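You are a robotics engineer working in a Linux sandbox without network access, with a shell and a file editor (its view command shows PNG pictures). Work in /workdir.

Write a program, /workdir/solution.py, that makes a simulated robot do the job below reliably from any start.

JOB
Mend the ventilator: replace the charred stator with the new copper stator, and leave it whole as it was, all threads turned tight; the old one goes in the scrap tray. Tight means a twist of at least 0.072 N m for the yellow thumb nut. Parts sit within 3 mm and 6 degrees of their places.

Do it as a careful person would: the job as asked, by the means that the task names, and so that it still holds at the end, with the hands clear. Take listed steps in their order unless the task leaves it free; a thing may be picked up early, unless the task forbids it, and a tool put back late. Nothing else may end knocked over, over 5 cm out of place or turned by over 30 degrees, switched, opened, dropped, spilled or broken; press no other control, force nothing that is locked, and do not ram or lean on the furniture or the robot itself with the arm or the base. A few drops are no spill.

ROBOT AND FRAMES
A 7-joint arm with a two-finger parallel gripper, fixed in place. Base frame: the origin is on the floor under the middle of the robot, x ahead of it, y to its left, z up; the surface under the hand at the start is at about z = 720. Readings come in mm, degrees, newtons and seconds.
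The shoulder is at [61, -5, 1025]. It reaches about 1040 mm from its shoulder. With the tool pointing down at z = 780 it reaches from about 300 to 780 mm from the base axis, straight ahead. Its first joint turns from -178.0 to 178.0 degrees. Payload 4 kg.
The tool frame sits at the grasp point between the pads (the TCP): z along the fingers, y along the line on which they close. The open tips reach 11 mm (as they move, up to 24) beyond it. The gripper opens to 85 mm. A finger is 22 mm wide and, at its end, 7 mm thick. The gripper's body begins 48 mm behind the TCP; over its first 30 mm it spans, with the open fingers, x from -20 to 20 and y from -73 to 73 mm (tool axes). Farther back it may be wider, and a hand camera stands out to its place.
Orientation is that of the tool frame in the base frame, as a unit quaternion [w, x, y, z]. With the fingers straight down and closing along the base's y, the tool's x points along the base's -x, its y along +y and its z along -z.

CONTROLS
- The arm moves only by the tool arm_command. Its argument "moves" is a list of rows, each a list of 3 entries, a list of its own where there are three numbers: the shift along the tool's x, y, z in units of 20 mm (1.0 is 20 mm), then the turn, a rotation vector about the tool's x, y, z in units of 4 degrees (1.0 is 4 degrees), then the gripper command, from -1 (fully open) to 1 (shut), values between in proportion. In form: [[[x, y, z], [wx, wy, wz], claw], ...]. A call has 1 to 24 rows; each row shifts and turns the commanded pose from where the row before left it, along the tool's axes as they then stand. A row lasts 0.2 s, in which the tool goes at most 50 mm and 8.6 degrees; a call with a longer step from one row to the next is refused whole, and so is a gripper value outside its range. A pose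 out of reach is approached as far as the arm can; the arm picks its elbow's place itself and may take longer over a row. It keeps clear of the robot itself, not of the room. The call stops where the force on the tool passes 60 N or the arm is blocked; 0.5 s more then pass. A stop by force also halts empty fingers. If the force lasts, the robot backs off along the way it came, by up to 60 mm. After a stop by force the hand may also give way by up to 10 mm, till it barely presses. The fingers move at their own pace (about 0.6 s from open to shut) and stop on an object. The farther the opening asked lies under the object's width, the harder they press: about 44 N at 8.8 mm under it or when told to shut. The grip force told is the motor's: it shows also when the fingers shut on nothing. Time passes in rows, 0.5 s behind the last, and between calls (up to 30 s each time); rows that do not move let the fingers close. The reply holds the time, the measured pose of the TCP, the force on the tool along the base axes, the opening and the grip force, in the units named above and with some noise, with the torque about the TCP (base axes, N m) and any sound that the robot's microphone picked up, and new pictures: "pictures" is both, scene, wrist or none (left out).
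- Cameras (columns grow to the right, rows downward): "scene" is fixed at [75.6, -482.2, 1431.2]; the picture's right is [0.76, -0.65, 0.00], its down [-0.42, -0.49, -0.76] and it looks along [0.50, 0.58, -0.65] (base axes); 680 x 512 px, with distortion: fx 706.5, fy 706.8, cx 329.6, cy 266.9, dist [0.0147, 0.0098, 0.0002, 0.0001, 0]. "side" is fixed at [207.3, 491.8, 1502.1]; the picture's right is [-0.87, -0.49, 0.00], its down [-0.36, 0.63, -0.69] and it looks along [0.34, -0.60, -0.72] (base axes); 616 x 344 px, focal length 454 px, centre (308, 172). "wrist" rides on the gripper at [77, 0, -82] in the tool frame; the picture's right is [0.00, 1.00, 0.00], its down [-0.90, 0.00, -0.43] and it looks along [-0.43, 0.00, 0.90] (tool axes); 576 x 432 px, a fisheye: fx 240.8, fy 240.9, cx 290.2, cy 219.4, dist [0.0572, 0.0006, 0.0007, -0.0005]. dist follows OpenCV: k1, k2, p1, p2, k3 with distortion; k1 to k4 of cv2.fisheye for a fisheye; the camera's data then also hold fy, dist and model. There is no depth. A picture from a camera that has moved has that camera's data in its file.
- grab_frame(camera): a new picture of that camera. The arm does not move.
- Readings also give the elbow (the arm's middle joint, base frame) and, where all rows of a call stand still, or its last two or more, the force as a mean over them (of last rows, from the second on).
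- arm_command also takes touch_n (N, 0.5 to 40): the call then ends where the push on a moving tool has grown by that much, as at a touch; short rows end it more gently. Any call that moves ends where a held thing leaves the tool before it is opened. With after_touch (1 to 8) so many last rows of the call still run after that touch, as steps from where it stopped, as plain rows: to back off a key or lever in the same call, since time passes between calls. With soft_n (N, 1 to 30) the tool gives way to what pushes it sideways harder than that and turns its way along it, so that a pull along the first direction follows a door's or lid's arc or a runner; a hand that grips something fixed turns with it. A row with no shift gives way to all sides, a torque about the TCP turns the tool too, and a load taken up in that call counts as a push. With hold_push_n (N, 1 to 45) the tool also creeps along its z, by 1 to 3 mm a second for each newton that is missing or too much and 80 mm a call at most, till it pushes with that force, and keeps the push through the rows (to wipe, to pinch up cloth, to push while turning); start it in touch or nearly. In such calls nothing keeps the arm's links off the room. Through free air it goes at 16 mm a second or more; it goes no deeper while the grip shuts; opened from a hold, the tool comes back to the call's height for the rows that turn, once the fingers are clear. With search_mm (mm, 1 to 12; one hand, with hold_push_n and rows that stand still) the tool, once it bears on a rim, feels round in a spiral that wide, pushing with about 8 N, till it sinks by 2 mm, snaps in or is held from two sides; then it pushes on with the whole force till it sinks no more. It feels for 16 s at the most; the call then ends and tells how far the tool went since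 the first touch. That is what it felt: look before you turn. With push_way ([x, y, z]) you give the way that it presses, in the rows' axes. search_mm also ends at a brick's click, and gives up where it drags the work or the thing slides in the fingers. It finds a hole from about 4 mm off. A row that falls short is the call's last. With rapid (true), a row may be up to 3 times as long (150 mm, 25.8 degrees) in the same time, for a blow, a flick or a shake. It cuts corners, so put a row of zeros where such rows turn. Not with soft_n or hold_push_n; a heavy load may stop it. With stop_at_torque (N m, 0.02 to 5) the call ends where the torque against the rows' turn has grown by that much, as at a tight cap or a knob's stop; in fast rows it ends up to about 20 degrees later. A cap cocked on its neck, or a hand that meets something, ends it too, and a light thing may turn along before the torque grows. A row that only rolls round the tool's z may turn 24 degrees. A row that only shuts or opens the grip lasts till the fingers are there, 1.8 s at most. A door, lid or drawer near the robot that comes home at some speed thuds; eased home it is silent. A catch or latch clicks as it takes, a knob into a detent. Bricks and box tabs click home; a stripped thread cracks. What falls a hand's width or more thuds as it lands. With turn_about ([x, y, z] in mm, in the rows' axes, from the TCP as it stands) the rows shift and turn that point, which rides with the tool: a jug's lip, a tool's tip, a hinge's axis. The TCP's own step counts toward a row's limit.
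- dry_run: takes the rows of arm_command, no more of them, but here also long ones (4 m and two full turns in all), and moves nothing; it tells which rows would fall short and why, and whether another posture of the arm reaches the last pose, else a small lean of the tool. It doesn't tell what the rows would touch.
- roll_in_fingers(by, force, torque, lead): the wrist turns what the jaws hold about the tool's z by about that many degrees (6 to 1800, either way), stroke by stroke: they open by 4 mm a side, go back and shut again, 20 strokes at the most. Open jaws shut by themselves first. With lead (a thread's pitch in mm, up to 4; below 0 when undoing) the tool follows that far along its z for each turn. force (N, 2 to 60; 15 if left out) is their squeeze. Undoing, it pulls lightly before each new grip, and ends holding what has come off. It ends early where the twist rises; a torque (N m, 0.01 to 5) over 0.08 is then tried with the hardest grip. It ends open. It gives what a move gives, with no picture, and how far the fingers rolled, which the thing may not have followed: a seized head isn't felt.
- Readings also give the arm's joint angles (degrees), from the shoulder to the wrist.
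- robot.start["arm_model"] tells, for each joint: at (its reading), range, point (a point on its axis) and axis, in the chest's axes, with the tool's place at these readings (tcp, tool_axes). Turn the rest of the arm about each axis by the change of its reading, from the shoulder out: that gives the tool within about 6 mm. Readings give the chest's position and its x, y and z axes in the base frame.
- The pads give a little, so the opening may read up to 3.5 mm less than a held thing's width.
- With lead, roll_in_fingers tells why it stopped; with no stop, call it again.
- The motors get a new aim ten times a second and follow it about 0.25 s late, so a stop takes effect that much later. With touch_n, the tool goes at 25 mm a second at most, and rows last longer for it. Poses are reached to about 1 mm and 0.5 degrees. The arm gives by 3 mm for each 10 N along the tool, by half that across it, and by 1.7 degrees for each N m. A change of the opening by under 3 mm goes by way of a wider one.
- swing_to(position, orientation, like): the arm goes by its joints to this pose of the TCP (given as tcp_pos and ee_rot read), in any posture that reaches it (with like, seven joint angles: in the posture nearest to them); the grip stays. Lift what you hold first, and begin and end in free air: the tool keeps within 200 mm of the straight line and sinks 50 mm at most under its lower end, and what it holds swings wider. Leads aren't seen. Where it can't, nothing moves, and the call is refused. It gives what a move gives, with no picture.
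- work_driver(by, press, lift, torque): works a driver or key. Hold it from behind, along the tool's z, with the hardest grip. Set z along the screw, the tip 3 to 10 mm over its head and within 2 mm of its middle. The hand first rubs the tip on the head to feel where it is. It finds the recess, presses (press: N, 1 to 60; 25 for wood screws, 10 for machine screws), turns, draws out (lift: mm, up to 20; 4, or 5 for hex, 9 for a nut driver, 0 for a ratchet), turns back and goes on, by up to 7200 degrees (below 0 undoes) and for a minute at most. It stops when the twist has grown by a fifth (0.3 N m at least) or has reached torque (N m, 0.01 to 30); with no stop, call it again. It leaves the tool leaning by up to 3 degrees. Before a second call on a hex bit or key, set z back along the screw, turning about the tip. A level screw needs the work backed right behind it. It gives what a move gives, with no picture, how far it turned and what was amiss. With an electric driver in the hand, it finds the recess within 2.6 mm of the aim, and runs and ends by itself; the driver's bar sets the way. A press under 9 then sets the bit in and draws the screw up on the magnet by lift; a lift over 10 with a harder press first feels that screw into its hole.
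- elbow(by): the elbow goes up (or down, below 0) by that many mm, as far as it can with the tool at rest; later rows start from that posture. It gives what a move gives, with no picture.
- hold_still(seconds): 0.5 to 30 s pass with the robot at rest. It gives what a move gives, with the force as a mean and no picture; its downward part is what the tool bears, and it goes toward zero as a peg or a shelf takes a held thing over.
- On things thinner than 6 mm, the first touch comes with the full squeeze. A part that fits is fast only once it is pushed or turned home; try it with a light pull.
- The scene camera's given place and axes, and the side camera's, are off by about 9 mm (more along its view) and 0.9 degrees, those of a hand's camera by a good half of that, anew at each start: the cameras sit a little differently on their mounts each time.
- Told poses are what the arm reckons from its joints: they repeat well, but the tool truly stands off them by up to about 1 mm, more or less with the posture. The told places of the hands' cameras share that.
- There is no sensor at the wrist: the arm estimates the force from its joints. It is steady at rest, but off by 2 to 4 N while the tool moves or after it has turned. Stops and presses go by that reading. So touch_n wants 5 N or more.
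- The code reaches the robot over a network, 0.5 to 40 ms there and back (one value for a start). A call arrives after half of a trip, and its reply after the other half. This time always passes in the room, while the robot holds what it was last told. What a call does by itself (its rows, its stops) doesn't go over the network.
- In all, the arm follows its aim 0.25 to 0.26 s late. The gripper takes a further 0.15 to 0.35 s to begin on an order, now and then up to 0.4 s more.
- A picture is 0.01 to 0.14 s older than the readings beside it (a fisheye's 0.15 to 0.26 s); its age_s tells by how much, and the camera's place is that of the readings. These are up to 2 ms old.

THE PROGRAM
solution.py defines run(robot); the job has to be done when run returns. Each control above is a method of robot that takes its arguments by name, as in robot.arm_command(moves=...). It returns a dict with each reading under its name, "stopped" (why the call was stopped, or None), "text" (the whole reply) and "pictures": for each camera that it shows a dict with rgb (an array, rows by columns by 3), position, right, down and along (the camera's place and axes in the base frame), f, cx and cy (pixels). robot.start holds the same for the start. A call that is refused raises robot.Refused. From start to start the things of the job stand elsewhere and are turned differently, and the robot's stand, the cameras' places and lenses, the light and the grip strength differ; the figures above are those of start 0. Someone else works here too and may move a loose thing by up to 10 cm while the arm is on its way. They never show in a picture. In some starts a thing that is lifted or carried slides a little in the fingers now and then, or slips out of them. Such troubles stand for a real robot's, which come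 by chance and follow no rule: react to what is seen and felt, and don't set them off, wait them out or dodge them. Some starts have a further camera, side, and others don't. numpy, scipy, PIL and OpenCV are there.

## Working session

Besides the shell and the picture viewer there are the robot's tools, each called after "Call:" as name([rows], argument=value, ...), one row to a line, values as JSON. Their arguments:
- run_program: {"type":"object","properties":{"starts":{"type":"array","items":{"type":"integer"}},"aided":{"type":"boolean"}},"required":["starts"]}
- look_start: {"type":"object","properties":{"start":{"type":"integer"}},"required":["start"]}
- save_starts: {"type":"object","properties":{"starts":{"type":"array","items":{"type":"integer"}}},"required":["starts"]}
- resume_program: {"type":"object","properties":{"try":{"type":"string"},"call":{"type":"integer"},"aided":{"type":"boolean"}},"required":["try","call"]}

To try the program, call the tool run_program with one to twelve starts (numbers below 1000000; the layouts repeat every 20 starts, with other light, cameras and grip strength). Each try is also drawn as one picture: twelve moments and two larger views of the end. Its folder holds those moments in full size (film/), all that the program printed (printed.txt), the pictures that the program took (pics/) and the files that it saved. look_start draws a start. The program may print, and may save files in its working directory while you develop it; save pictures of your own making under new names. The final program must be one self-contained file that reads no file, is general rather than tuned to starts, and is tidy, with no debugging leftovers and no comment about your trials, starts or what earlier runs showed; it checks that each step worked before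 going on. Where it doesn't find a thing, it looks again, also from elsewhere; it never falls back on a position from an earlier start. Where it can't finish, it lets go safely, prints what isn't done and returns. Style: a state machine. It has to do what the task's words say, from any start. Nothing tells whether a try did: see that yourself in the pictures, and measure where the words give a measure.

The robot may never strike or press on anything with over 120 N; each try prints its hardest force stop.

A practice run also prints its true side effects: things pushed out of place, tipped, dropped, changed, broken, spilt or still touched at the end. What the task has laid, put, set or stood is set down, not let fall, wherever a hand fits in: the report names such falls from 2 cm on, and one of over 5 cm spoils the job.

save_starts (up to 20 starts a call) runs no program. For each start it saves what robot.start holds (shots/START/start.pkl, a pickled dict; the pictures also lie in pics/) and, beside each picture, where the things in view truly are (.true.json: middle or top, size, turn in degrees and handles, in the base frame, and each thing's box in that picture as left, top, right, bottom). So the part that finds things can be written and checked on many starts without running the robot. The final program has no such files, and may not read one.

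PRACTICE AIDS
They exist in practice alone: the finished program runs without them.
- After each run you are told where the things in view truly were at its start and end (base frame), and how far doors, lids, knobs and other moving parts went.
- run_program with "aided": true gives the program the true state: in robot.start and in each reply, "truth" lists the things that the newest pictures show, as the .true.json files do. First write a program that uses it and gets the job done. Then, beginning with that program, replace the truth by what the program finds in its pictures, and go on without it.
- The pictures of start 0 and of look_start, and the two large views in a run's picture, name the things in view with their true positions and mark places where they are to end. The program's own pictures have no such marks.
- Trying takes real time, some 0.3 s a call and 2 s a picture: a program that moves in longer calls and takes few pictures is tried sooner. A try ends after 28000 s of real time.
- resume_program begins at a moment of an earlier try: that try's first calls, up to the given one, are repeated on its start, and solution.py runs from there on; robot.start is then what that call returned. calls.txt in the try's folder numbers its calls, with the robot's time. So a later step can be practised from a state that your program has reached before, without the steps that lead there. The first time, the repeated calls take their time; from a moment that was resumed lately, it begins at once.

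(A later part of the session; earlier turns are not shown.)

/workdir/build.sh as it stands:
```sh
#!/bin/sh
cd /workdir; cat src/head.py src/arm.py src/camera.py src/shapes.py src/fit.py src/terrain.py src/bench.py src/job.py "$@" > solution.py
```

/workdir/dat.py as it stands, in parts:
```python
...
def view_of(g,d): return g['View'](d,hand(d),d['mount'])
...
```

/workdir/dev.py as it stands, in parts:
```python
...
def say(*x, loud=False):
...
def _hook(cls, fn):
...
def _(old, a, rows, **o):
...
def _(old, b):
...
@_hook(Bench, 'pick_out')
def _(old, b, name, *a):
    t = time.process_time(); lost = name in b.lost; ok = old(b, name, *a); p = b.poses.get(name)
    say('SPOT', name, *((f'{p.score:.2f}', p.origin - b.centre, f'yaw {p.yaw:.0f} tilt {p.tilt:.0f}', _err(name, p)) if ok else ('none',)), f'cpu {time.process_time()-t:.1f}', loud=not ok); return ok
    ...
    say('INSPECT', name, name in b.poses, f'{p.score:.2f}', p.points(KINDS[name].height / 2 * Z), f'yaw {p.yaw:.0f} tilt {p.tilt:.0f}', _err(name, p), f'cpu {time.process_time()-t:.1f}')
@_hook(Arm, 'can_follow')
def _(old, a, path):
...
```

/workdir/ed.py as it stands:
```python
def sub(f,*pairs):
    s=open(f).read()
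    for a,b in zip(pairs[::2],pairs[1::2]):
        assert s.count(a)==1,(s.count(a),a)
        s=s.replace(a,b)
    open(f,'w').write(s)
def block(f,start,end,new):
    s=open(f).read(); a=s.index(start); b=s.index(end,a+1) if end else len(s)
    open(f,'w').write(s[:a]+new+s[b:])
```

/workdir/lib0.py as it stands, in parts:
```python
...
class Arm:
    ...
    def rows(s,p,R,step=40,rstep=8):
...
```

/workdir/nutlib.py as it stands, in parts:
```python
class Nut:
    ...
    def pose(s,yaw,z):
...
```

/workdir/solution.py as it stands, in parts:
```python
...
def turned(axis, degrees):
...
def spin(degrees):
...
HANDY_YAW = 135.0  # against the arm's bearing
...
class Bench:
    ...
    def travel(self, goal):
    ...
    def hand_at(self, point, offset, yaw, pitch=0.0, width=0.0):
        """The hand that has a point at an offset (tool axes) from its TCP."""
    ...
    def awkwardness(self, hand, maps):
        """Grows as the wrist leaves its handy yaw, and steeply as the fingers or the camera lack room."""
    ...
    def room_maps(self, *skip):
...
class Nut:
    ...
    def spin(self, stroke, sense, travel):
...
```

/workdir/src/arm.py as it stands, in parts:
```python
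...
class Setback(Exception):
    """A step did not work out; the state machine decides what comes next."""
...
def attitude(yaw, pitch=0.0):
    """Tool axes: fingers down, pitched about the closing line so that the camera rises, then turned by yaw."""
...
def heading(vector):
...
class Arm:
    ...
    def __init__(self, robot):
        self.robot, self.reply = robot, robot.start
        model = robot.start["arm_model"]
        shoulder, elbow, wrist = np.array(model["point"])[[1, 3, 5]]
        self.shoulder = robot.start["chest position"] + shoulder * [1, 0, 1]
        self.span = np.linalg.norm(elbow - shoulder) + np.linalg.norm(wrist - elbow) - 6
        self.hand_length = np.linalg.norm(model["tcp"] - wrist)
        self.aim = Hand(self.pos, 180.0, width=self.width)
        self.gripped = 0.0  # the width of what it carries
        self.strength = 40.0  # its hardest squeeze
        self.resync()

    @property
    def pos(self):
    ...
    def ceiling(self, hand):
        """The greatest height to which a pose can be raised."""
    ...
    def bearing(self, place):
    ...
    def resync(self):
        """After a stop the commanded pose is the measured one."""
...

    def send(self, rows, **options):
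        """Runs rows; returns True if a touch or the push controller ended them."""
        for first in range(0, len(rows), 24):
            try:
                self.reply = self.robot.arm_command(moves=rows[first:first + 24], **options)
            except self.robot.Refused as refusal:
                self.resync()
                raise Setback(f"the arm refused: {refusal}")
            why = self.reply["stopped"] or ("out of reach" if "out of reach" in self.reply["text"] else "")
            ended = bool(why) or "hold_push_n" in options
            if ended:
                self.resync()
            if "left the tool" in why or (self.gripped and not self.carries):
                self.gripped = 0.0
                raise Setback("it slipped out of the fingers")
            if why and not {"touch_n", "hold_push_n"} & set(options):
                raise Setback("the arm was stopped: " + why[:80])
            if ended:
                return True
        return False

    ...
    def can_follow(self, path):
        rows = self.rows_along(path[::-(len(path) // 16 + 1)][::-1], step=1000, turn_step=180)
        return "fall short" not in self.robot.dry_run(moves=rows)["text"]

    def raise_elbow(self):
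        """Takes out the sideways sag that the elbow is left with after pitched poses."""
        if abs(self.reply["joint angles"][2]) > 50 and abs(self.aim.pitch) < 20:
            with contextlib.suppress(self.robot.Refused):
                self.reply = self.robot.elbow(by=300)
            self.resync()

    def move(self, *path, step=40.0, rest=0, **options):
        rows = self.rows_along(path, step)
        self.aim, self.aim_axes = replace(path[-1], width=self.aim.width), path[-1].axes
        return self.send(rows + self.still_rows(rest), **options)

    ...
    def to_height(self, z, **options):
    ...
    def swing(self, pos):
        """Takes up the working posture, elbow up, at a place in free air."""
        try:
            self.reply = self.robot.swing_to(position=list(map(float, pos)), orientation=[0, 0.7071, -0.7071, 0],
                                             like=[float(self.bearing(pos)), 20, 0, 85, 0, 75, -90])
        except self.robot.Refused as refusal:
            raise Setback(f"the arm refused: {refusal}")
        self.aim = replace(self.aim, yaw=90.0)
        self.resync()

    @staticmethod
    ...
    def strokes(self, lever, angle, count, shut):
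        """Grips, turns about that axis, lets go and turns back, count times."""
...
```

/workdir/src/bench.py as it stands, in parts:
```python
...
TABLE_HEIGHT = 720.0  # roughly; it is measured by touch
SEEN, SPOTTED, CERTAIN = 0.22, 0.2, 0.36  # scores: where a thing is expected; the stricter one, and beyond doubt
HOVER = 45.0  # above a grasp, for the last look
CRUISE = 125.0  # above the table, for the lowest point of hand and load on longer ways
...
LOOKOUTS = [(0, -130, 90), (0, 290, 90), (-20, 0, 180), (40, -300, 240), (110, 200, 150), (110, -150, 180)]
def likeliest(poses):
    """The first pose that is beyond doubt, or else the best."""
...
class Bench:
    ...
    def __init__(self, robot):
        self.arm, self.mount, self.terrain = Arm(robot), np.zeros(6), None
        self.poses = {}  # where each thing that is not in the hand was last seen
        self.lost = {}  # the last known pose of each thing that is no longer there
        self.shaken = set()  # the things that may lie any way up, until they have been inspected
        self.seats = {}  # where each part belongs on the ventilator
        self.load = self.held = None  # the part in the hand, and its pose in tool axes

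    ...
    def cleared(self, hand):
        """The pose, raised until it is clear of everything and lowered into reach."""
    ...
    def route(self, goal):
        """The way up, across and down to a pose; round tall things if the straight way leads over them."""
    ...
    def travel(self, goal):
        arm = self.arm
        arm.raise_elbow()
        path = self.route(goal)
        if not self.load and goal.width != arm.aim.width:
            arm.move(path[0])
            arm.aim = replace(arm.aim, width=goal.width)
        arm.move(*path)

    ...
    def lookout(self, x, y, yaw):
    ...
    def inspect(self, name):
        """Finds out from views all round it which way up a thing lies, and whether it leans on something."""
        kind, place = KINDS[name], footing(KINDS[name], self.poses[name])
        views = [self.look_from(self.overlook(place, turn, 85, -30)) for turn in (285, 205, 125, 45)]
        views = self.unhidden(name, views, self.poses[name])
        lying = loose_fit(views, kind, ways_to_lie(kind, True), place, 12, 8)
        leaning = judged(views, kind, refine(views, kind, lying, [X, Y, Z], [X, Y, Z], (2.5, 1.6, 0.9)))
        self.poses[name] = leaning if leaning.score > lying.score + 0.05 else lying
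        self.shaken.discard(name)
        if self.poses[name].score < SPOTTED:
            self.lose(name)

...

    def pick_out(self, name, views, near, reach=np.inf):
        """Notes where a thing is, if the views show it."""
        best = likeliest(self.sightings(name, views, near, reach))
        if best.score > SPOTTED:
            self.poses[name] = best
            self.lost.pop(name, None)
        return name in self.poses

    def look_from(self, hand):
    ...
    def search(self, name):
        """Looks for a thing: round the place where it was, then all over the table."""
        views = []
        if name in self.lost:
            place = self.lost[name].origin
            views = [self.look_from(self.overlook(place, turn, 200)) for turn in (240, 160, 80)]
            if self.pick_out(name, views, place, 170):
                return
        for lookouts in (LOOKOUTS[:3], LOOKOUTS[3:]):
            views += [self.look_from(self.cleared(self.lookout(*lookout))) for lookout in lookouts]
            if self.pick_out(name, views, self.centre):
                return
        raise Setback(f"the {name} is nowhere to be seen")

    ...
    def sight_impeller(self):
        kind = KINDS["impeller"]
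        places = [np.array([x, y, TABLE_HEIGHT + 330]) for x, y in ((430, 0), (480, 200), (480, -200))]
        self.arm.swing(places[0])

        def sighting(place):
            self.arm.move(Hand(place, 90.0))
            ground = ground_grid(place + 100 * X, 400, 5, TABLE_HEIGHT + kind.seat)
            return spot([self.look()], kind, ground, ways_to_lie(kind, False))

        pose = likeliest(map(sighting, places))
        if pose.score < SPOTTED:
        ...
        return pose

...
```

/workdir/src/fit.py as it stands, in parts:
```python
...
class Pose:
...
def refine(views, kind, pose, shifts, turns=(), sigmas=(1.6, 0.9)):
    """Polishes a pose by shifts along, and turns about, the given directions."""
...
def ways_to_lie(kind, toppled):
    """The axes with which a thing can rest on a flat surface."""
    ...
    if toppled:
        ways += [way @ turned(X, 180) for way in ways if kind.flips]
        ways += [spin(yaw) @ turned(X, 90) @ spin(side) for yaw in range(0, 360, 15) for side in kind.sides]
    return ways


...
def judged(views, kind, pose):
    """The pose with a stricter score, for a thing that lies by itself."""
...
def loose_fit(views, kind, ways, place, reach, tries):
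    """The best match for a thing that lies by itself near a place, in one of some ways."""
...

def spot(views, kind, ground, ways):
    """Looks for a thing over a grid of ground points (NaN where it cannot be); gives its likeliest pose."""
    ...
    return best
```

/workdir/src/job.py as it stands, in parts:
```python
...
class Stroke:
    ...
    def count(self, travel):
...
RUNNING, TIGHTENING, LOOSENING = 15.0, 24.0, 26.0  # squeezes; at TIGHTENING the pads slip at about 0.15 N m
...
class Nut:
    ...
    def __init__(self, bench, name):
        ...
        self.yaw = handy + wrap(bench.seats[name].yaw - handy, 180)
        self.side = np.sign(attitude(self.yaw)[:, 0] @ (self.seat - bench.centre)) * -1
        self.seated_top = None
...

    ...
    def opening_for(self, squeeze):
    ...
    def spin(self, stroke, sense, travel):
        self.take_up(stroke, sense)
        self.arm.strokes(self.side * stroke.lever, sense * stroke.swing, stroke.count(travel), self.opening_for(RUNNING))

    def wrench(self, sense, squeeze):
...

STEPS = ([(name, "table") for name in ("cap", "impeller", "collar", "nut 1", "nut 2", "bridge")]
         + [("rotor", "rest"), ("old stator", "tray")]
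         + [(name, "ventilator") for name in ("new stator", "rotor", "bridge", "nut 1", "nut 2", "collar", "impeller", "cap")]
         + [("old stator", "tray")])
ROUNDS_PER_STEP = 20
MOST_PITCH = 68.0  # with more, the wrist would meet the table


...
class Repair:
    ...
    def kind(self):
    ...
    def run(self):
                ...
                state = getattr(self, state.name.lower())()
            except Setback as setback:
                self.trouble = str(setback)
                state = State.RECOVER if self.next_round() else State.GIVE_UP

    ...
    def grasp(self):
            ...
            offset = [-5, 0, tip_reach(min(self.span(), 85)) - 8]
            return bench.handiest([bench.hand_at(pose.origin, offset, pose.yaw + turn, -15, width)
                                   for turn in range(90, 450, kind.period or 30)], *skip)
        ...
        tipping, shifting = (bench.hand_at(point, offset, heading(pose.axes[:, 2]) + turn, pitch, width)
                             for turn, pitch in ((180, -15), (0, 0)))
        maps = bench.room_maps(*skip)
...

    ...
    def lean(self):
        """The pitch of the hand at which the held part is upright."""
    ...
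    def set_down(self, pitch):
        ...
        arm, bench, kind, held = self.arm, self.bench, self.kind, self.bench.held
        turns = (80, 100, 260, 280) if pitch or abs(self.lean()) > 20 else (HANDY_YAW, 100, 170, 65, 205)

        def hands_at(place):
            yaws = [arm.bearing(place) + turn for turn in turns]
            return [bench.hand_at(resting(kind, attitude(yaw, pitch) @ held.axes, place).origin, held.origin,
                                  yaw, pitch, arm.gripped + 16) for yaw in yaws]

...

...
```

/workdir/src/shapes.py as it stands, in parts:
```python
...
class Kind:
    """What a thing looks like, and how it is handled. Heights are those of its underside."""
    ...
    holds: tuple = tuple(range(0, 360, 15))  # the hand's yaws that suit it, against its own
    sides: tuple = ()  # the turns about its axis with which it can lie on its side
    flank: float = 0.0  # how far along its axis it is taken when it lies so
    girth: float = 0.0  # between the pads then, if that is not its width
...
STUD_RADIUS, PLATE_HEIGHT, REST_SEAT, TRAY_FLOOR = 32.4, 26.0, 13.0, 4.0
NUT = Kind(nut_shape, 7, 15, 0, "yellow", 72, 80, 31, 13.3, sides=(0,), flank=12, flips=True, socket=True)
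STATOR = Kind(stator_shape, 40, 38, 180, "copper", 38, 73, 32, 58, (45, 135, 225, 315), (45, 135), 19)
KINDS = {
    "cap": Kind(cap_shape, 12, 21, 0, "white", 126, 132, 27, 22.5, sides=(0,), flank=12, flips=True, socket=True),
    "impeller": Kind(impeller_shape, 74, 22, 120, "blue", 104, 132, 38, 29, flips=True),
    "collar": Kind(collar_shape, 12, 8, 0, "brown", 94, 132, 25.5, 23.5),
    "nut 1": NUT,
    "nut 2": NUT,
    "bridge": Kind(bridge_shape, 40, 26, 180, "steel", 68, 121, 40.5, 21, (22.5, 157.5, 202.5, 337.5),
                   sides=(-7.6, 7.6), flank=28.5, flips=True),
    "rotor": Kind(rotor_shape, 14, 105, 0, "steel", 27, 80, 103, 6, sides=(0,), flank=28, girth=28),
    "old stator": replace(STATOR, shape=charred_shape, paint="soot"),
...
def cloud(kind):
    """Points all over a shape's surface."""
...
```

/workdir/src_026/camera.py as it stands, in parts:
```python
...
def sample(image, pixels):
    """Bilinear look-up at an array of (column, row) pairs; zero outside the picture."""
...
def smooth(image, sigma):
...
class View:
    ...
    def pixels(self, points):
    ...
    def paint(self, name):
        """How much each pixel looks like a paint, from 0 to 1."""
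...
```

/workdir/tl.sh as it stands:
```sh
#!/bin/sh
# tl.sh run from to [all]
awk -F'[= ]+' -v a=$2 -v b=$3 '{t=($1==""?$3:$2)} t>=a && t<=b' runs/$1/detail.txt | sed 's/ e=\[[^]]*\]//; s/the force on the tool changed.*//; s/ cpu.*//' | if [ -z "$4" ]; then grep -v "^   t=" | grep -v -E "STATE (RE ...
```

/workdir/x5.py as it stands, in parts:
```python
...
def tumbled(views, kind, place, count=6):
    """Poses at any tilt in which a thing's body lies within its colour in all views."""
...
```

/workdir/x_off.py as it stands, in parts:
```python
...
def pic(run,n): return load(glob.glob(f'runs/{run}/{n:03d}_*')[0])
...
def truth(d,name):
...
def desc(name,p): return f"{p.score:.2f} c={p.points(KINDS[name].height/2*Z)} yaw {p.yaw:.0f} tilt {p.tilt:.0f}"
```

```bash
cd /workdir; python3 - <<'E'
from ed import *
sub('src/arm.py',
'''        self.strength = 40.0  # its hardest squeeze
''','''        self.strength = 40.0  # its hardest squeeze
        self.strained = False  # whether steep or far poses may have left it in a poor posture
''',
'''            ended = bool(why) or "hold_push_n" in options
''','''            self.strained |= self.aim.pitch > 30 or "out of reach" in why
            ended = bool(why) or "hold_push_n" in options
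''',
'''        self.aim = replace(self.aim, yaw=90.0)
        self.resync()
''','''        self.aim, self.strained = replace(self.aim, yaw=90.0), False
        self.resync()
''')
block('src/arm.py','    def raise_elbow','    def move(','')
sub('src/bench.py',
'''        arm = self.arm
        arm.raise_elbow()
        path = self.route(goal)
''','''        arm = self.arm
        if arm.strained and not self.load:
            with contextlib.suppress(Setback):
                arm.to_height(min(FREE_AIR[2], arm.ceiling(arm.aim)))
            arm.swing(FREE_AIR)
        path = self.route(goal)
''',
'''HOVER = 45.0''','''FREE_AIR = np.array([430.0, 0.0, TABLE_HEIGHT + 330])
HOVER = 45.0''',
'''        places = [np.array([x, y, TABLE_HEIGHT + 330]) for x, y in ((430, 0), (480, 200), (480, -200))]
        self.arm.swing(places[0])
''','''        self.arm.swing(FREE_AIR)
''',
'''likeliest(map(sighting, places))''','''likeliest(sighting(FREE_AIR + shift) for shift in (0, [50, 200, 0], [50, -200, 0]))''',
'''        leaning = judged(views, kind, refine(views, kind, lying, [X, Y, Z], [X, Y, Z], (2.5, 1.6, 0.9)))
''','''        guesses = [lying] + ([] if kind is NUT else tumbled(views, kind, place))
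        leaning = max((judged(views, kind, refine(views, kind, guess, [X, Y, Z], [X, Y, Z])) for guess in guesses),
                      key=lambda pose: pose.score)
''')
sub('src/fit.py',
'''def spot(views''','''def tumbled(views, kind, place, count=10):
    """Some poses, at any tilt, in which a thing near a place lies within its colour in all views."""
    chance, reach, middle = np.random.default_rng(0), 12 + kind.radius / 3 + kind.height / 6, cloud(kind).mean(0)
    body = chance.permutation(cloud(kind))[:60] - middle
    masks = [smooth(0.6 * view.paint(kind.paint) + 0.4 * ~view.table, 1.5) for view in views]

    def fit(axes, middles):
        points = middles[:, None] + body @ axes.transpose(0, 2, 1)
        inside = np.mean([sample(mask, view.pixels(points)) for mask, view in zip(masks, views)], axis=0)
        return (inside ** 2).mean(1) - 0.05 * (place[2] - points[..., 2].min(1)).clip(0)

    axes = Rotation.random(1500, 0).as_matrix()
    middles = place + reach * chance.uniform([-1, -1, 0], 1, (len(axes), 3))
    middles[:, 2] -= (body @ axes[:, 2].T).min(0)
    scores = fit(axes, middles)
    for spread in np.geomspace(1, 0.1, 40):
        keep = np.argsort(-scores)[:max(int(1500 * spread), 200)]
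        axes, middles, scores = axes[keep], middles[keep], scores[keep]
        new_axes = Rotation.from_rotvec(chance.normal(0, 0.35 * spread, middles.shape)).as_matrix() @ axes
        new_middles = chance.normal(middles, 5 * spread)
        new_scores = fit(new_axes, new_middles)
        gain = new_scores > scores
        axes[gain], middles[gain], scores[gain] = new_axes[gain], new_middles[gain], new_scores[gain]
    poses = []
    for index in np.argsort(-scores):
        likenesses = [np.diag(pose.axes.T @ axes[index]) for pose in poses]
        if len(poses) < count and all(z < 0.85 or (kind.period and abs(x) < 0.85) for x, _, z in likenesses):
            poses.append(Pose(axes[index], middles[index] - axes[index] @ middle))
    return poses


def spot(views''')
E
cat > x6.py <<'E'
from x_off import *
for run,nums,name,place in (('029_start7',(4,5,6,7),'rotor',[590,115,719.7]),('029_start7',(75,76,77,78),'cap',[570,190,719.7]),('027_start7',(7,8),'bridge',[503,305,719.7]),('028_start7',(43,44,45),'bridge',[410,185,719.7])):
    ds=[pic(run,n) for n in nums]; vs=[view_of(g,d) for d in ds]; k=KINDS[name]; print(name,truth(ds[0],name)); t0=time.time()
    ps=tumbled(vs,k,np.array(place,float)); print(f'{time.time()-t0:.1f}')
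    ly=loose_fit(vs,k,ways_to_lie(k,True),np.array(place,float),12,8); print(' lying',desc(name,ly))
    for p in [ly]+ps:
        q=judged(vs,k,refine(vs,k,p,[X,Y,Z],[X,Y,Z])); print('   ',desc(name,q),f'head {heading(q.axes[:,2]):.0f} {time.time()-t0:.1f}')
E
python3 x6.py
```

```text
rotor [([581.0, 124.0, 745.0], -68.0, 73)]
0.5
 lying 0.14 c=[585.1 126.1 733.6] yaw -179 tilt 90
    0.16 c=[584.5 125.7 735.5] yaw -179 tilt 89 head 91 5.7
    0.17 c=[586.7  79.4 731.9] yaw -37 tilt 106 head -83 6.2
    0.33 c=[580.8 125.4 745.4] yaw 10 tilt 73 head 97 6.8
    0.03 c=[594.9  83.3 750.9] yaw 30 tilt 61 head -60 7.5
    0.11 c=[586.3 127.5 729.9] yaw -35 tilt 119 head 80 8.3
    0.05 c=[584.3 124.4 752.3] yaw -106 tilt 38 head 94 9.0
    0.03 c=[572.2  81.2 731.8] yaw -127 tilt 105 head -108 9.6
    0.01 c=[588.   89.4 766.9] yaw 18 tilt 31 head -82 10.1
    -0.18 c=[638.3 142.2 760.3] yaw -75 tilt 99 head -165 10.7
    0.01 c=[599.7  89.4 738.9] yaw 29 tilt 93 head -52 11.4
    -0.00 c=[593.  102.1 757.7] yaw -112 tilt 37 head 0 12.1
cap [([566.0, 186.0, 731.0], -164.0, 118)]
0.4
 lying 0.31 c=[566.1 187.2 730.2] yaw 0 tilt 0
    0.43 c=[567.1 186.5 732.8] yaw 8 tilt 26 head 144 5.9
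    0.24 c=[569.  186.3 730.6] yaw 126 tilt 116 head 38 6.3
    0.24 c=[569.1 184.8 729.5] yaw 92 tilt 136 head -45 6.8
    0.32 c=[571.  185.2 733. ] yaw 96 tilt 64 head -12 7.4
    0.33 c=[566.3 185.9 731.6] yaw 83 tilt 97 head 174 7.7
    0.43 c=[566.9 186.4 732.7] yaw 136 tilt 27 head 145 8.3
    0.38 c=[566.6 183.8 731.4] yaw -99 tilt 65 head -114 9.0
    0.37 c=[569.8 185.7 733.1] yaw 146 tilt 46 head -4 9.7
    0.30 c=[568.9 187.7 730.5] yaw 147 tilt 88 head 56 10.2
    0.28 c=[568.1 187.9 730.9] yaw 164 tilt 98 head 76 10.7
    0.67 c=[566.2 186.7 731. ] yaw 62 tilt 118 head 155 11.2
bridge [([499.0, 301.0, 731.0], -155.0, 90)]
0.2
 lying 0.31 c=[498.6 301.7 731.9] yaw 25 tilt 90
    0.35 c=[498.6 302.  730.4] yaw 25 tilt 91 head -65 4.3
    0.38 c=[498.5 302.1 730.3] yaw 25 tilt 90 head -65 4.8
    0.05 c=[510.4 300.3 735. ] yaw -102 tilt 141 head -138 5.4
    0.12 c=[497.7 305.  735.8] yaw -158 tilt 34 head -68 5.7
    0.00 c=[504.3 299.8 736.3] yaw -68 tilt 133 head 145 6.0
    0.06 c=[497.2 307.8 737.1] yaw 35 tilt 127 head -31 6.4
    0.07 c=[498.4 301.7 740.7] yaw 46 tilt 143 head -51 6.9
    0.06 c=[511.  314.3 734.7] yaw -134 tilt 94 head -44 7.3
    0.03 c=[504.  298.5 739.7] yaw 170 tilt 159 head -6 7.7
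    0.01 c=[498.6 300.5 734.5] yaw 39 tilt 62 head 121 8.2
    0.05 c=[506.3 296.8 742.5] yaw 158 tilt 119 head 48 8.5
bridge [([414.0, 191.0, 731.0], -56.0, 90)]
0.3
 lying 0.35 c=[413.2 192.2 731.8] yaw 124 tilt 90
    0.41 c=[412.3 191.3 732.1] yaw 124 tilt 102 head 33 5.5
    -0.03 c=[408.5 178.  728.5] yaw 53 tilt 159 head 29 6.1
    -0.05 c=[421.2 191.  748.6] yaw 114 tilt 85 head 39 6.6
    0.32 c=[411.3 189.8 728.4] yaw 124 tilt 105 head 32 7.1
    0.13 c=[409.7 195.5 720.3] yaw 166 tilt 123 head -32 7.6
    0.42 c=[412.6 191.3 732.5] yaw -56 tilt 100 head 33 8.1
    -0.02 c=[415.6 181.8 744.8] yaw 56 tilt 146 head 19 8.7
    0.17 c=[408.1 190.7 726.3] yaw 123 tilt 106 head 28 9.2
    0.18 c=[416.5 190.4 747.8] yaw 108 tilt 114 head 40 9.6
    -0.07 c=[413.2 191.7 756.5] yaw 81 tilt 61 head 72 10.0
    0.02 c=[420.9 190.4 751.3] yaw 53 tilt 100 head 122 10.4
```

```bash
cd /workdir; ./tl.sh 029_start7 0 5000 | cut -c1-150 | head -120
```

```text
t=543 STATE SURVEY [('rotor', 'rest')] 0
#0 t=548 SEE rotor free 0.46 [569.9 144.6 732.7] yaw 0.0 tilt 0 d [0.2 0.2 0. ] ERR [ 0.9  0.6 -0.3] 0.0
t=548 STATE PICK [('rotor', 'rest')] 1
t=558 DRY True [585.7  66.1 881.1] turn 134 pitch 10
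t=564 DROPPED rotor 10 [149.   58.1 161.5]
t=566 SETBACK LIFT [('rotor', 'rest')] it slipped out of the fingers at [149.   58.1 161.5]
#1 #2 #3 t=583 SPOT rotor 0.21 [137.7  57.7  13.9] yaw -170 tilt 90 TRUE tilt 73 c [581.0, 124.0, 745.0]
#4 #5 #6 #7 t=618 INSPECT rotor False 0.14 [585.  126.1 733.6] yaw -179 tilt 90 TRUE tilt 73 c [581.0, 124.0, 745.0]
#8 #9 #10 t=638 SPOT rotor none
#11 #12 #13 t=665 SPOT rotor none
#14 #15 #16 t=690 SPOT rotor none
t=690 SETBACK LOCATE [('rotor', 'rest')] the rotor is nowhere to be seen at [ 108.7 -150.9  250.5]
#17 #18 #19 t=720 SPOT rotor none
#20 #21 #22 t=748 SPOT rotor none
#23 #24 #25 t=771 SPOT rotor none
t=771 SETBACK LOCATE [('rotor', 'rest')] the rotor is nowhere to be seen at [ 108.7 -151.6  250.6]
#26 #27 #28 t=795 SPOT rotor none
#29 #30 #31 t=821 SPOT rotor none
#32 #33 #34 t=843 SPOT rotor none
t=843 SETBACK LOCATE [('rotor', 'rest')] the rotor is nowhere to be seen at [ 109.  -151.4  251.2]
#35 #36 #37 t=868 SPOT rotor none
#38 #39 #40 t=897 SPOT rotor none
#41 #42 #43 t=922 SPOT rotor none
t=922 SETBACK LOCATE [('rotor', 'rest')] the rotor is nowhere to be seen at [ 108.7 -151.9  252. ]
#44 #45 #46 t=950 SPOT rotor none
#47 #48 #49 t=982 SPOT rotor none
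#50 #51 #52 t=1008 SPOT rotor none
t=1008 SETBACK LOCATE [('rotor', 'rest')] the rotor is nowhere to be seen at [ 108.9 -152.   251.7]
#53 #54 #55 t=1039 SPOT rotor 0.38 [139.8  56.   13.9] yaw -171 tilt 90 TRUE tilt 73 c [581.0, 124.0, 745.0]
#56 #57 #58 #59 t=1068 INSPECT rotor False 0.14 [584.6 126.2 733.6] yaw -179 tilt 90 TRUE tilt 73 c [581.0, 124.0, 745.0]
#60 #61 #62 t=1091 SPOT rotor none
#63 #64 #65 t=1120 SPOT rotor none
#66 #67 #68 t=1146 SPOT rotor none
t=1146 SETBACK LOCATE [('rotor', 'rest')] the rotor is nowhere to be seen at [ 107.3 -153.   253.5]
t=1146 STATE GIVE_UP [('rotor', 'rest')] 8
t=1164 RESULT rotor FAILED 8
t=1164 STATE SURVEY [('nut 1', 'table')] 0
#69 t=1169 SEE nut 1 free 0.59 [400.2 154.4 719.7] yaw 0.0 tilt 0 d [-0.1  0.2  0. ] ERR [ 0.2  0.4 -0.3] 0.0
t=1169 STATE PICK [('nut 1', 'table')] 1
t=1177 DRY True [359.8 171.  847.4] turn 133 pitch 30
t=1183 SETBACK LIFT [('nut 1', 'table')] the arm was stopped: out of reach at [-93.6  82.9 140.2]
t=1183 STATE PARK [('nut 1', 'table')] 2
#70 t=1192 SEE nut 1 free 0.63 [400.  154.2 719.7] yaw 0.0 tilt 0 d [0.3 0.1 0. ] ERR [ 0.   0.2 -0.3] 0.0
t=1192 RESULT nut 1 ok 2
t=1192 STATE SURVEY [('cap', 'table')] 0
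#71 t=1199 SEE cap free 0.53 [468.9 165.9 719.7] yaw 0.0 tilt 0 d [0.1 0.1 0. ] ERR [-0.1  0.9 -0.3] 0.0
t=1199 STATE PICK [('cap', 'table')] 1
t=1208 DRY True [496.4 219.4 843.3] turn 134 pitch 30
t=1212 DROPPED cap 30 [ 54.  179.2 124.2]
t=1214 SETBACK LIFT [('cap', 'table')] it slipped out of the fingers at [ 53.9 179.3 124. ]
#72 #73 #74 t=1232 SPOT cap 0.52 [119.9 179.7  11.5] yaw -17 tilt 90 TRUE tilt 118 c [566.0, 186.0, 731.0]
#75 #76 #77 #78 t=1257 INSPECT cap True 0.42 [566.9 186.5 732.7] yaw 4 tilt 28 TRUE tilt 118 c [566.0, 186.0, 731.0]
t=1257 DRY True [562.  189.3 752.6] turn 310 pitch -15
#79 t=1275 SEE cap free 0.51 [571.1 183.5 723.4] yaw -4.6 tilt 28 d [-0.1 -0.6  0. ] TRUE tilt 118 c [566.0, 186.0, 731.0]
t=1275 DRY True [562.7 190.  752.6] turn 301 pitch -15
t=1275 STATE PICK [('cap', 'table')] 3
t=1275 DRY True [562.7 190.  752.6] turn 301 pitch -15
t=1282 SETBACK PICK [('cap', 'table')] something is in the way of the fingers at [113.3 174.7  43. ]
#80 #81 #82 #83 t=1300 INSPECT cap True 0.31 [568.9 187.7 730. ] yaw 150 tilt 90 TRUE tilt 118 c [566.0, 186.0, 731.0]
t=1300 DRY True [572.  193.3 748.6] turn 220 pitch -15
#84 t=1316 SEE cap free 0.47 [563.2 179.8 730. ] yaw 143.7 tilt 90 d [-0.5  1.2  0. ] TRUE tilt 118 c [566.0, 186.0, 731.0]
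t=1316 DRY True [573.2 193.5 748.6] turn 213 pitch -15
t=1316 STATE PICK [('cap', 'table')] 5
t=1316 DRY True [573.2 193.5 748.6] turn 213 pitch -15
t=1325 STATE PARK [('cap', 'table')] 5
t=1325 DRY True [485.9 181.6 738.6] turn 78 pitch 68
#85 #86 #87 t=1363 SETBACK LOCATE [('cap', 'table')] the arm was stopped: out of reach at [ 62.1 130.9  84.2]
#88 #89 #90 t=1386 SETBACK LOCATE [('cap', 'table')] the arm was stopped: out of reach at [ 62.6 130.9  84.4]
#91 #92 #93 t=1410 SETBACK LOCATE [('cap', 'table')] the arm was stopped: out of reach at [ 61.2 132.1  84.4]
t=1410 STATE GIVE_UP [('cap', 'table')] 8
t=1412 RESULT cap FAILED 8
t=1412 STATE SURVEY [('new stator', 'table')] 0
#94 t=1421 SEE new stator free 0.42 [609.7 260.6 719.7] yaw 93.7 tilt 0 d [0.6 0.5 0. ] ERR [-0.3  0.6 -0.3] 0.7
t=1421 STATE PICK [('new stator', 'table')] 1
t=1431 DRY True [520.5 279.  777.9] turn 97 pitch 75
t=1444 DROPPED new stator 75 [ 61.7 258.1  58.2]
t=1447 SETBACK LIFT [('new stator', 'table')] dropped at [ 61.4 258.   58.6]
t=1447 STATE PARK [('new stator', 'table')] 2
#95 t=1462 SEE new stator free 0.40 [516.  262.2 719.7] yaw 27.7 tilt 0 d [-22.9   8.6   0. ] ERR [ 0.   0.2 -0.3] 89.7
#96 t=1465 SEE new stator free 0.42 [515.8 262.2 719.7] yaw 118.2 tilt 0 d [-0.2 -0.   0. ] ERR [-0.2  0.2 -0.3] 0.2
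t=1465 RESULT new stator ok 2
```

```bash
cd /workdir; python3 - <<'E'
from ed import *
sub('src/shapes.py',
'''    sides: tuple = ()  # the turns about its axis with which it can lie on its side
''','''    sides: tuple = ()  # the tilts, and turns about its axis, with which it can lie on its side
''',
'''NUT = Kind(nut_shape, 7, 15, 0, "yellow", 72, 80, 31, 13.3, sides=(0,), flank=12''','''NUT = Kind(nut_shape, 7, 15, 0, "yellow", 72, 80, 31, 13.3, sides=((90, 0),), flank=12''',
'''STATOR = Kind(stator_shape, 40, 38, 180, "copper", 38, 73, 32, 58, (45, 135, 225, 315), (45, 135), 19)''',
'''STATOR = Kind(stator_shape, 40, 38, 180, "copper", 38, 73, 32, 58, (45, 135, 225, 315),
              sides=((90, 45), (90, 135)), flank=19)''',
'''27, 22.5, sides=(0,), flank=12, flips=True, socket=True),''','''27, 22.5,
                sides=((90, 0), (118, 0)), flank=12, flips=True, socket=True),''',
'sides=(-7.6, 7.6)','sides=((90, -7.6), (90, 7.6))',
'6, sides=(0,), flank=28','6, sides=((90, 0),), flank=28')
sub('src/fit.py',
'''        ways += [spin(yaw) @ turned(X, 90) @ spin(side) for yaw in range(0, 360, 15) for side in kind.sides]''',
'''        ways += [spin(yaw) @ turned(X, tilt) @ spin(turn) for yaw in range(0, 360, 15) for tilt, turn in kind.sides]''')
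sub('src/bench.py',
'''SEEN, SPOTTED, CERTAIN = 0.22, 0.2, 0.36  # scores: where a thing is expected; the stricter one, and beyond doubt
''','''SEEN = 0.22  # the score that confirms a thing where it is expected
HINTED, SPOTTED, CERTAIN = 0.12, 0.2, 0.36  # stricter scores: worth a closer look; found; beyond doubt
''',
'''        self.seats = {}  # where''','''        self.sweeps = collections.Counter()  # how often the whole table was searched for each thing
        self.seats = {}  # where''',
'''near, reach=np.inf):
        """Notes''','''near, reach=np.inf, least=SPOTTED):
        """Notes''',
'''        if best.score > SPOTTED:
            self.poses[name] = best''','''        if best.score > least:
            self.poses[name] = best''',
'''        for lookouts in (LOOKOUTS[:3], LOOKOUTS[3:]):
            views += [self.look_from(self.cleared(self.lookout(*lookout))) for lookout in lookouts]
            if self.pick_out(name, views, self.centre):
                return
''','''        self.sweeps[name] += 1
        for lookouts, least in ((LOOKOUTS[:3], SPOTTED), (LOOKOUTS[3:], HINTED)) if self.sweeps[name] < 6 else ():
            views += [self.look_from(self.cleared(self.lookout(*lookout))) for lookout in lookouts]
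            if self.pick_out(name, views, self.centre, least=least):
                return
''')
sub('dev.py','def _(old, b, name, *a):\n    t = time.process_time(); lost = name in b.lost; ok = old(b, name, *a)','def _(old, b, name, *a, **k):\n    t = time.process_time(); lost = name in b.lost; ok = old(b, name, *a, **k)',
"@_hook(Arm, 'can_follow')","@_hook(Arm, 'swing')\ndef _(old, a, p):\n    old(a, p); say('SWING', np.round(a.reply['joint angles']))\n@_hook(Arm, 'can_follow')")
E
python3 x6.py | grep -A1 -E "^(cap|rotor)" ; python3 x6.py | grep lying
./mkdrop.sh 026_start7 5 "[('cap',30,110,10),('nut 1',0,110,15),('rotor',10,60,8),('nut 2',10,120,20)]"; echo "ROUNDS_PER_STEP = 8" >> solution.py; python3 -c "import ast;ast.parse(open('solution.py').read())"
```

```text
rotor [([581.0, 124.0, 745.0], -68.0, 73)]
0.4
--
cap [([566.0, 186.0, 731.0], -164.0, 118)]
0.4
 lying 0.14 c=[585.1 126.1 733.6] yaw -179 tilt 90
 lying 0.67 c=[566.2 186.7 731.2] yaw -116 tilt 118
 lying 0.31 c=[498.6 301.7 731.9] yaw 25 tilt 90
 lying 0.35 c=[413.2 192.2 731.8] yaw 124 tilt 90
```

Call:
resume_program(try="026_start7", call=260, aided=true)

```text
start 7: the program ran to its end; ended at 1416 s after 396 calls; force stops 0; side effects: none; picture: runs/030_start7/film.png
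truly, at the start (base frame, mm): copper stator middle [610.0, 260.0, 739.0], turned -132.0 degrees; small rotor middle [450.0, 15.0, 799.0], turned -90.0 degrees; bearing bridge middle [450.0, 15.0, 801.0], turned -90.0 degrees; brown oil collar middle [450.0, 15.0, 818.0], turned -90.0 degrees; blue impeller middle [450.0, 4.0, 835.0], turned -90.0 degrees; yellow thumb nut middle [473.0, -8.0, 799.0], turned -90.0 degrees; yellow thumb nut middle [427.0, 38.0, 799.0], turned -90.0 degrees; white nose cap middle [450.0, 15.0, 857.0], turned -90.0 degrees; charred stator middle [450.0, 15.0, 777.0], turned -90.0 degrees; scrap top [590.0, -215.0, 724.0], turned -90.0 degrees; rotor rest middle [570.0, 145.0, 731.0], turned -90.0 degrees
truly, at the end (base frame, mm): copper stator middle [610.0, 260.0, 739.0], turned -132.0 degrees; small rotor middle [568.0, 145.0, 785.0], turned 85.0 degrees; bearing bridge middle [413.0, 254.0, 733.0], turned -76.0 degrees; brown oil collar middle [560.0, -87.0, 724.0], turned -100.0 degrees; blue impeller middle [393.0, -205.0, 731.0], turned -120.0 degrees; yellow thumb nut middle [591.0, 55.0, 726.0], turned -164.0 degrees; yellow thumb nut middle [398.0, 125.0, 727.0], turned -35.0 degrees; white nose cap middle [497.0, 160.0, 730.0], turned 71.0 degrees; charred stator middle [591.0, -214.0, 743.0], turned -135.0 degrees; scrap top [590.0, -215.0, 724.0], turned -90.0 degrees; rotor rest middle [568.0, 145.0, 731.0], turned -90.0 degrees; ventilator leaflet middle [764.0, 15.0, 853.0], turned -90.0 degrees; scrap tray middle [590.0, -215.0, 734.0], turned -90.0 degrees
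t=562 DROPPED cap 30 [142.6  37.4 131.9]
t=563 SETBACK LIFT [('cap', 'table')] it slipped out of the fingers at [142.6  37.4 131.9]
t=758 RESULT cap ok 4
t=774 DROPPED nut 1 0 [-69.2 136.7 140.5]
t=776 SETBACK LIFT [('nut 1', 'table')] it slipped out of the fingers at [-69.2 136.7 140.5]
t=897 RESULT nut 1 ok 3
t=915 DROPPED rotor 10 [140.   11.  164.4]
t=916 SETBACK LIFT [('rotor', 'rest')] it slipped out of the fingers at [139.9  11.  164.4]
t=1096 RESULT rotor ok 4
t=1113 DROPPED nut 2 10 [153.4  20.1 149.4]
t=1115 SETBACK LIFT [('nut 2', 'table')] it slipped out of the fingers at [153.4  20.1 149.4]
t=1414 SETBACK LOCATE [('nut 2', 'table')] it does not stay in its place at [139.5  43.2  71.8]
Not done (it does not stay in its place): nut 2 to the table
t=1416 RESULT nut 2 FAILED 9
```

```bash
cd /workdir; ./tl.sh 030_start7 560 5000 | cut -c1-150 | grep -v DRY
```

```text
t=562 DROPPED cap 30 [142.6  37.4 131.9]
t=563 SETBACK LIFT [('cap', 'table')] it slipped out of the fingers at [142.6  37.4 131.9]
#1 #2 #3 t=580 SPOT cap 0.68 [ 129.9 -110.2   11.5] yaw 90 tilt 90 TRUE tilt 90 c [591.0, -95.0, 731.0]
#4 #5 #6 #7 t=604 INSPECT cap True 0.65 [590.5 -94.  731.2] yaw 91 tilt 90 TRUE tilt 90 c [591.0, -95.0, 731.0]
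#8 t=624 SEE cap free 0.63 [580.1 -94.2 731.2] yaw 91.3 tilt 90 d [0.1 0.1 0. ] TRUE tilt 90 c [591.0, -95.0, 731.0]
t=624 STATE PICK [('cap', 'table')] 3
t=632 STATE PARK [('cap', 'table')] 3
#9 #10 #11 #12 t=665 INSPECT cap True 0.65 [477.5 167.  731.2] yaw -149 tilt 90 TRUE tilt 90 c [477.0, 167.0, 731.0]
#13 t=687 SEE cap free 0.65 [482.7 158.4 731.2] yaw -149.4 tilt 90 d [-0.3  0.3  0. ] TRUE tilt 90 c [477.0, 167.0, 731.0]
t=687 STATE PICK [('cap', 'table')] 4
t=695 STATE PARK [('cap', 'table')] 4
t=715 SWING [ -6.   9.  -6.  96.   1.  75. -91.]
#14 #15 #16 #17 t=738 INSPECT cap True 0.64 [488.4 165.  730.2] yaw 0 tilt 0 ERR [-0.6  0.  -0.3] 0.0
#18 t=758 SEE cap free 0.59 [488.6 165.  719.7] yaw 0.0 tilt 0 d [ 0.3 -0.1  0. ] ERR [-0.4 -0.  -0.3] 0.0
t=758 RESULT cap ok 4
t=758 STATE SURVEY [('nut 1', 'table')] 0
#19 t=763 SEE nut 1 free 0.62 [400.1 154.3 719.7] yaw 0.0 tilt 0 d [-0.2  0.1  0. ] ERR [ 0.1  0.3 -0.3] 0.0
t=763 STATE PICK [('nut 1', 'table')] 1
t=774 DROPPED nut 1 0 [-69.2 136.7 140.5]
t=776 SETBACK LIFT [('nut 1', 'table')] it slipped out of the fingers at [-69.2 136.7 140.5]
#20 #21 #22 t=792 SPOT nut 1 0.72 [ 42.7 165.5   0. ] yaw 0 tilt 0 TRUE tilt 90 c [494.0, 182.0, 726.0]
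#23 #24 #25 #26 t=815 INSPECT nut 1 True 0.48 [494.3 181.3 726.4] yaw -169 tilt 90 TRUE tilt 90 c [494.0, 182.0, 726.0]
#27 t=830 SEE nut 1 free 0.41 [495.5 173.7 726.4] yaw -169.5 tilt 90 d [-0.2 -0.2  0. ] TRUE tilt 90 c [494.0, 182.0, 726.0]
t=830 STATE PICK [('nut 1', 'table')] 3
t=838 STATE PARK [('nut 1', 'table')] 3
t=865 SWING [ -5.   9.  -6.  96.   1.  75. -91.]
#28 #29 #30 #31 t=887 INSPECT nut 1 True 0.64 [398.3 125.5 727.2] yaw 0 tilt 0 ERR [ 0.3  0.5 -0.3] 0.0
#32 t=897 SEE nut 1 free 0.61 [398.8 125.2 719.7] yaw 0.0 tilt 0 d [ 0.5 -0.4  0. ] ERR [ 0.8  0.2 -0.3] 0.0
t=897 RESULT nut 1 ok 3
t=897 STATE SURVEY [('rotor', 'rest')] 0
#33 t=901 SEE rotor free 0.43 [570.2 144.7 732.7] yaw 0.0 tilt 0 d [0.5 0.2 0. ] ERR [ 1.2  0.7 -0.3] 0.0
t=901 STATE PICK [('rotor', 'rest')] 1
t=915 DROPPED rotor 10 [140.   11.  164.4]
t=916 SETBACK LIFT [('rotor', 'rest')] it slipped out of the fingers at [139.9  11.  164.4]
#34 #35 #36 t=933 SPOT rotor 0.29 [130.8  19.7  13.9] yaw -118 tilt 90 TRUE tilt 90 c [536.0, 59.0, 735.0]
#37 #38 #39 #40 t=973 INSPECT rotor True 0.32 [534.8  60.1 733.6] yaw -118 tilt 90 TRUE tilt 90 c [536.0, 59.0, 735.0]
#41 t=991 SEE rotor free 0.34 [581.   35.4 733.6] yaw -118.1 tilt 90 d [-0.   0.3  0. ] TRUE tilt 90 c [536.0, 59.0, 735.0]
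t=991 STATE PICK [('rotor', 'rest')] 3
t=1000 STATE PARK [('rotor', 'rest')] 3
#42 #43 #44 #45 t=1032 INSPECT rotor True 0.33 [598.   -8.5 733.6] yaw -172 tilt 90 TRUE tilt 90 c [598.0, -10.0, 735.0]
#46 t=1057 SEE rotor free 0.43 [605.2 -61.3 733.6] yaw -172.5 tilt 90 d [ 0.3 -0.8  0. ] TRUE tilt 90 c [598.0, -10.0, 735.0]
t=1057 STATE PICK [('rotor', 'rest')] 4
t=1065 STATE INSERT [('rotor', 'rest')] 4
#47 t=1073 SEE rest free 0.74 [568.4 145.3 719.7] yaw 0.0 tilt 0 d [-1.4 -0.3  0. ] ERR [ 0.4  1.3 -0.3] 0.0
#48 t=1077 HELD rotor True [-27.8   0.   25.8] [-0.1  0.3 -0.2] 0.0 0.53 [-0.7  0.   0. ] ERR [ 0.3 -0.8  0. ] 0.0
t=1083 SINK rotor True 0.3
t=1092 SWING [ -6.   9.  -6.  96.   1.  75. -91.]
#49 t=1096 SEE rotor free 0.44 [568.7 145.3 732.7] yaw 0.0 tilt 0 d [0.3 0.1 0. ] ERR [ 0.7  0.3 -0.3] 0.0
t=1096 RESULT rotor ok 4
t=1096 STATE SURVEY [('nut 2', 'table')] 0
#50 t=1101 SEE nut 2 free 0.57 [ 499.5 -115.4  719.7] yaw 0.0 tilt 0 d [0. 0. 0.] ERR [ 0.5 -0.4 -0.3] 0.0
t=1101 STATE PICK [('nut 2', 'table')] 1
t=1113 DROPPED nut 2 10 [153.4  20.1 149.4]
t=1115 SETBACK LIFT [('nut 2', 'table')] it slipped out of the fingers at [153.4  20.1 149.4]
#51 #52 #53 t=1132 SPOT nut 2 0.72 [166.7 -68.4   0. ] yaw 0 tilt 0 TRUE tilt 90 c [617.0, -54.0, 726.0]
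#54 #55 #56 #57 t=1157 INSPECT nut 2 True 0.58 [616.6 -53.7 726.4] yaw 80 tilt 90 TRUE tilt 90 c [617.0, -54.0, 726.0]
#58 t=1175 SEE nut 2 free 0.52 [608.3 -52.4 726.4] yaw 81.5 tilt 90 d [-0.9  0.   0. ] TRUE tilt 90 c [617.0, -54.0, 726.0]
t=1175 STATE PICK [('nut 2', 'table')] 3
t=1183 STATE PARK [('nut 2', 'table')] 3
#59 #60 #61 #62 t=1220 INSPECT nut 2 True 0.66 [587.7  57.  726.4] yaw -164 tilt 90 TRUE tilt 90 c [588.0, 57.0, 726.0]
#63 t=1230 SEE nut 2 free 0.54 [590.2  48.9 726.4] yaw -164.6 tilt 90 d [ 0.4 -0.8  0. ] TRUE tilt 90 c [588.0, 57.0, 726.0]
t=1230 STATE PICK [('nut 2', 'table')] 4
t=1238 STATE PARK [('nut 2', 'table')] 4
#64 #65 #66 #67 t=1267 INSPECT nut 2 True 0.68 [588.9  55.  726.4] yaw -164 tilt 90 TRUE tilt 90 c [589.0, 55.0, 726.0]
#68 t=1275 SEE nut 2 free 0.53 [591.3  47.4 726.4] yaw -164.1 tilt 90 d [ 0.3 -0.4  0. ] TRUE tilt 90 c [589.0, 55.0, 726.0]
t=1275 STATE PICK [('nut 2', 'table')] 5
t=1282 STATE PARK [('nut 2', 'table')] 5
#69 #70 #71 #72 t=1311 INSPECT nut 2 True 0.65 [589.2  53.8 726.4] yaw -163 tilt 90 TRUE tilt 90 c [589.0, 54.0, 726.0]
#73 t=1321 SEE nut 2 free 0.56 [591.6  46.3 726.4] yaw -164.5 tilt 90 d [ 0.2 -0.3  0. ] TRUE tilt 90 c [589.0, 54.0, 726.0]
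t=1321 STATE PICK [('nut 2', 'table')] 6
t=1329 STATE PARK [('nut 2', 'table')] 6
#74 #75 #76 #77 t=1358 INSPECT nut 2 True 0.69 [589.8  56.8 726.4] yaw -163 tilt 90 TRUE tilt 90 c [590.0, 57.0, 726.0]
#78 t=1368 SEE nut 2 free 0.58 [592.   49.  726.4] yaw -164.5 tilt 90 d [ 0.  -0.6  0. ] TRUE tilt 90 c [590.0, 57.0, 726.0]
t=1368 STATE PICK [('nut 2', 'table')] 7
t=1375 STATE PARK [('nut 2', 'table')] 7
#79 #80 #81 #82 t=1404 INSPECT nut 2 True 0.66 [590.9  55.1 726.4] yaw -162 tilt 90 TRUE tilt 90 c [591.0, 55.0, 726.0]
#83 t=1414 SEE nut 2 free 0.58 [593.5  47.3 726.4] yaw -163.2 tilt 90 d [ 0.3 -0.6  0. ] TRUE tilt 90 c [591.0, 55.0, 726.0]
t=1414 SETBACK LOCATE [('nut 2', 'table')] it does not stay in its place at [139.5  43.2  71.8]
t=1414 STATE GIVE_UP [('nut 2', 'table')] 9
t=1416 RESULT nut 2 FAILED 9
```

```bash
cd /workdir; python3 - <<'E'
from ed import *
sub('src/job.py',
'''        turns = (80, 100, 260, 280) if pitch or abs(self.lean()) > 20 else (HANDY_YAW, 100, 170, 65, 205)

        def hands_at(place):
            yaws = [arm.bearing(place) + turn for turn in turns]
            return''','''        toppled, maps = abs(self.lean()) > 20, bench.room_maps()
        turns = (80, 100, 260, 280) if pitch or toppled else (HANDY_YAW, 100, 170, 65, 205)

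        def can_tip_up(place, yaw):
            return bench.awkwardness(bench.hand_at(place, 20 * Z, yaw + 180, LEAST_PITCH, 45), maps) < 400

        def hands_at(place):
            yaws = [arm.bearing(place) + turn for turn in turns]
            if toppled and not pitch:
                yaws = [yaw for yaw in yaws if can_tip_up(place, yaw)]
            return''',
'MOST_PITCH = 68.0  # with more, the wrist would meet the table','LEAST_PITCH, MOST_PITCH = -15.0, 68.0  # beyond these, the camera or the wrist would meet the table',
'pose.yaw + turn, -15, width)','pose.yaw + turn, LEAST_PITCH, width)',
'((180, -15), (0, 0))','((180, LEAST_PITCH), (0, 0))',
'''            except Setback as setback:
                self.trouble = str(setback)''','''            except TROUBLES as trouble:
                self.trouble = str(trouble)''',
'''        with contextlib.suppress(Setback):
            self.bench.travel(self.bench.cleared(self.bench.lookout''','''        with contextlib.suppress(*TROUBLES):
            self.bench.travel(self.bench.cleared(self.bench.lookout''',
'''        with contextlib.suppress(Setback):
            if self.arm.carries:
                self.let_go''','''        with contextlib.suppress(*TROUBLES):
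            if self.arm.carries:
                self.let_go''',
'''        with contextlib.suppress(Setback):
            if self.arm.carries:
                self.arm.touch''','''        with contextlib.suppress(*TROUBLES):
            if self.arm.carries:
                self.arm.touch''',
'''ROUNDS_PER_STEP = 20
''','''ROUNDS_PER_STEP = 20
TROUBLES = (Setback, ValueError, cv2.error)  # the last two arise from pictures that make no sense
''',
'''STEPS = ([(name, "table") for name in ("cap", "impeller", "collar", "nut 1", "nut 2", "bridge")]
         + [("rotor", "rest"), ("old stator", "tray")]
         + [(name, "ventilator") for name in ("new stator", "rotor", "bridge", "nut 1", "nut 2", "collar", "impeller", "cap")]
         + [("old stator", "tray")])
''','''COVERS = ("cap", "impeller", "collar", "nut 1", "nut 2", "bridge")
STEPS = [*((name, "table") for name in COVERS), ("rotor", "rest"), ("old stator", "tray"),
         *((name, "ventilator") for name in ("new stator", "rotor", *reversed(COVERS))), ("old stator", "tray")]
''',
'''        self.arm.strokes(self.side * stroke.lever, sense * stroke.swing, stroke.count(travel), self.opening_for(RUNNING))
''','''        lever, shut = self.side * stroke.lever, self.opening_for(RUNNING)
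        self.arm.strokes(lever, sense * stroke.swing, stroke.count(travel), shut)
''',
'''np.sign(attitude(self.yaw)[:, 0] @ (self.seat - bench.centre)) * -1''','''np.sign(attitude(self.yaw)[:, 0] @ (bench.centre - self.seat))''')
sub('src/arm.py',
'''    def send(self, rows''','''    def call(self, control, **arguments):
        try:
            return control(**arguments)
        except self.robot.Refused as refusal:
            self.resync()
            raise Setback(f"the arm refused: {refusal}") from refusal

    def send(self, rows''',
'''            try:
                self.reply = self.robot.arm_command(moves=rows[first:first + 24], **options)
            except self.robot.Refused as refusal:
                self.resync()
                raise Setback(f"the arm refused: {refusal}")
''','''            self.reply = self.call(self.robot.arm_command, moves=rows[first:first + 24], **options)
''',
'self.robot.dry_run(moves=rows)','self.call(self.robot.dry_run, moves=rows)',
'''        try:
            self.reply = self.robot.swing_to(position=list(map(float, pos)), orientation=[0, 0.7071, -0.7071, 0],
                                             like=[float(self.bearing(pos)), 20, 0, 85, 0, 75, -90])
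        except self.robot.Refused as refusal:
            raise Setback(f"the arm refused: {refusal}")
''','''        self.reply = self.call(self.robot.swing_to, position=pos.tolist(), orientation=[0, 0.7071, -0.7071, 0],
                               like=[float(self.bearing(pos)), 20, 0, 85, 0, 75, -90])
''')
E
./build.sh; awk 'length>120 {print FILENAME": "FNR": "length}' solution.py; python3 -m pyflakes solution.py 2>&1 | head; wc solution.py; cat build.sh
```

```text
python3.13: No module named pyflakes
 1829  9831 85659 solution.py
#!/bin/sh
cd /workdir; cat src/head.py src/arm.py src/camera.py src/shapes.py src/fit.py src/terrain.py src/bench.py src/job.py "$@" > solution.py
```

```bash
cd /workdir; ./build.sh dev.py; python3 -c "
import ast,sys
src=open('solution.py').read(); ast.parse(src); exec(compile(src,'s','exec'),{'__name__':'x'} if 0 else sys.modules['__main__'].__dict__)"; rm -f detail.txt; rm -rf src_031; cp -r src src_031
```

```text
(no output)
```

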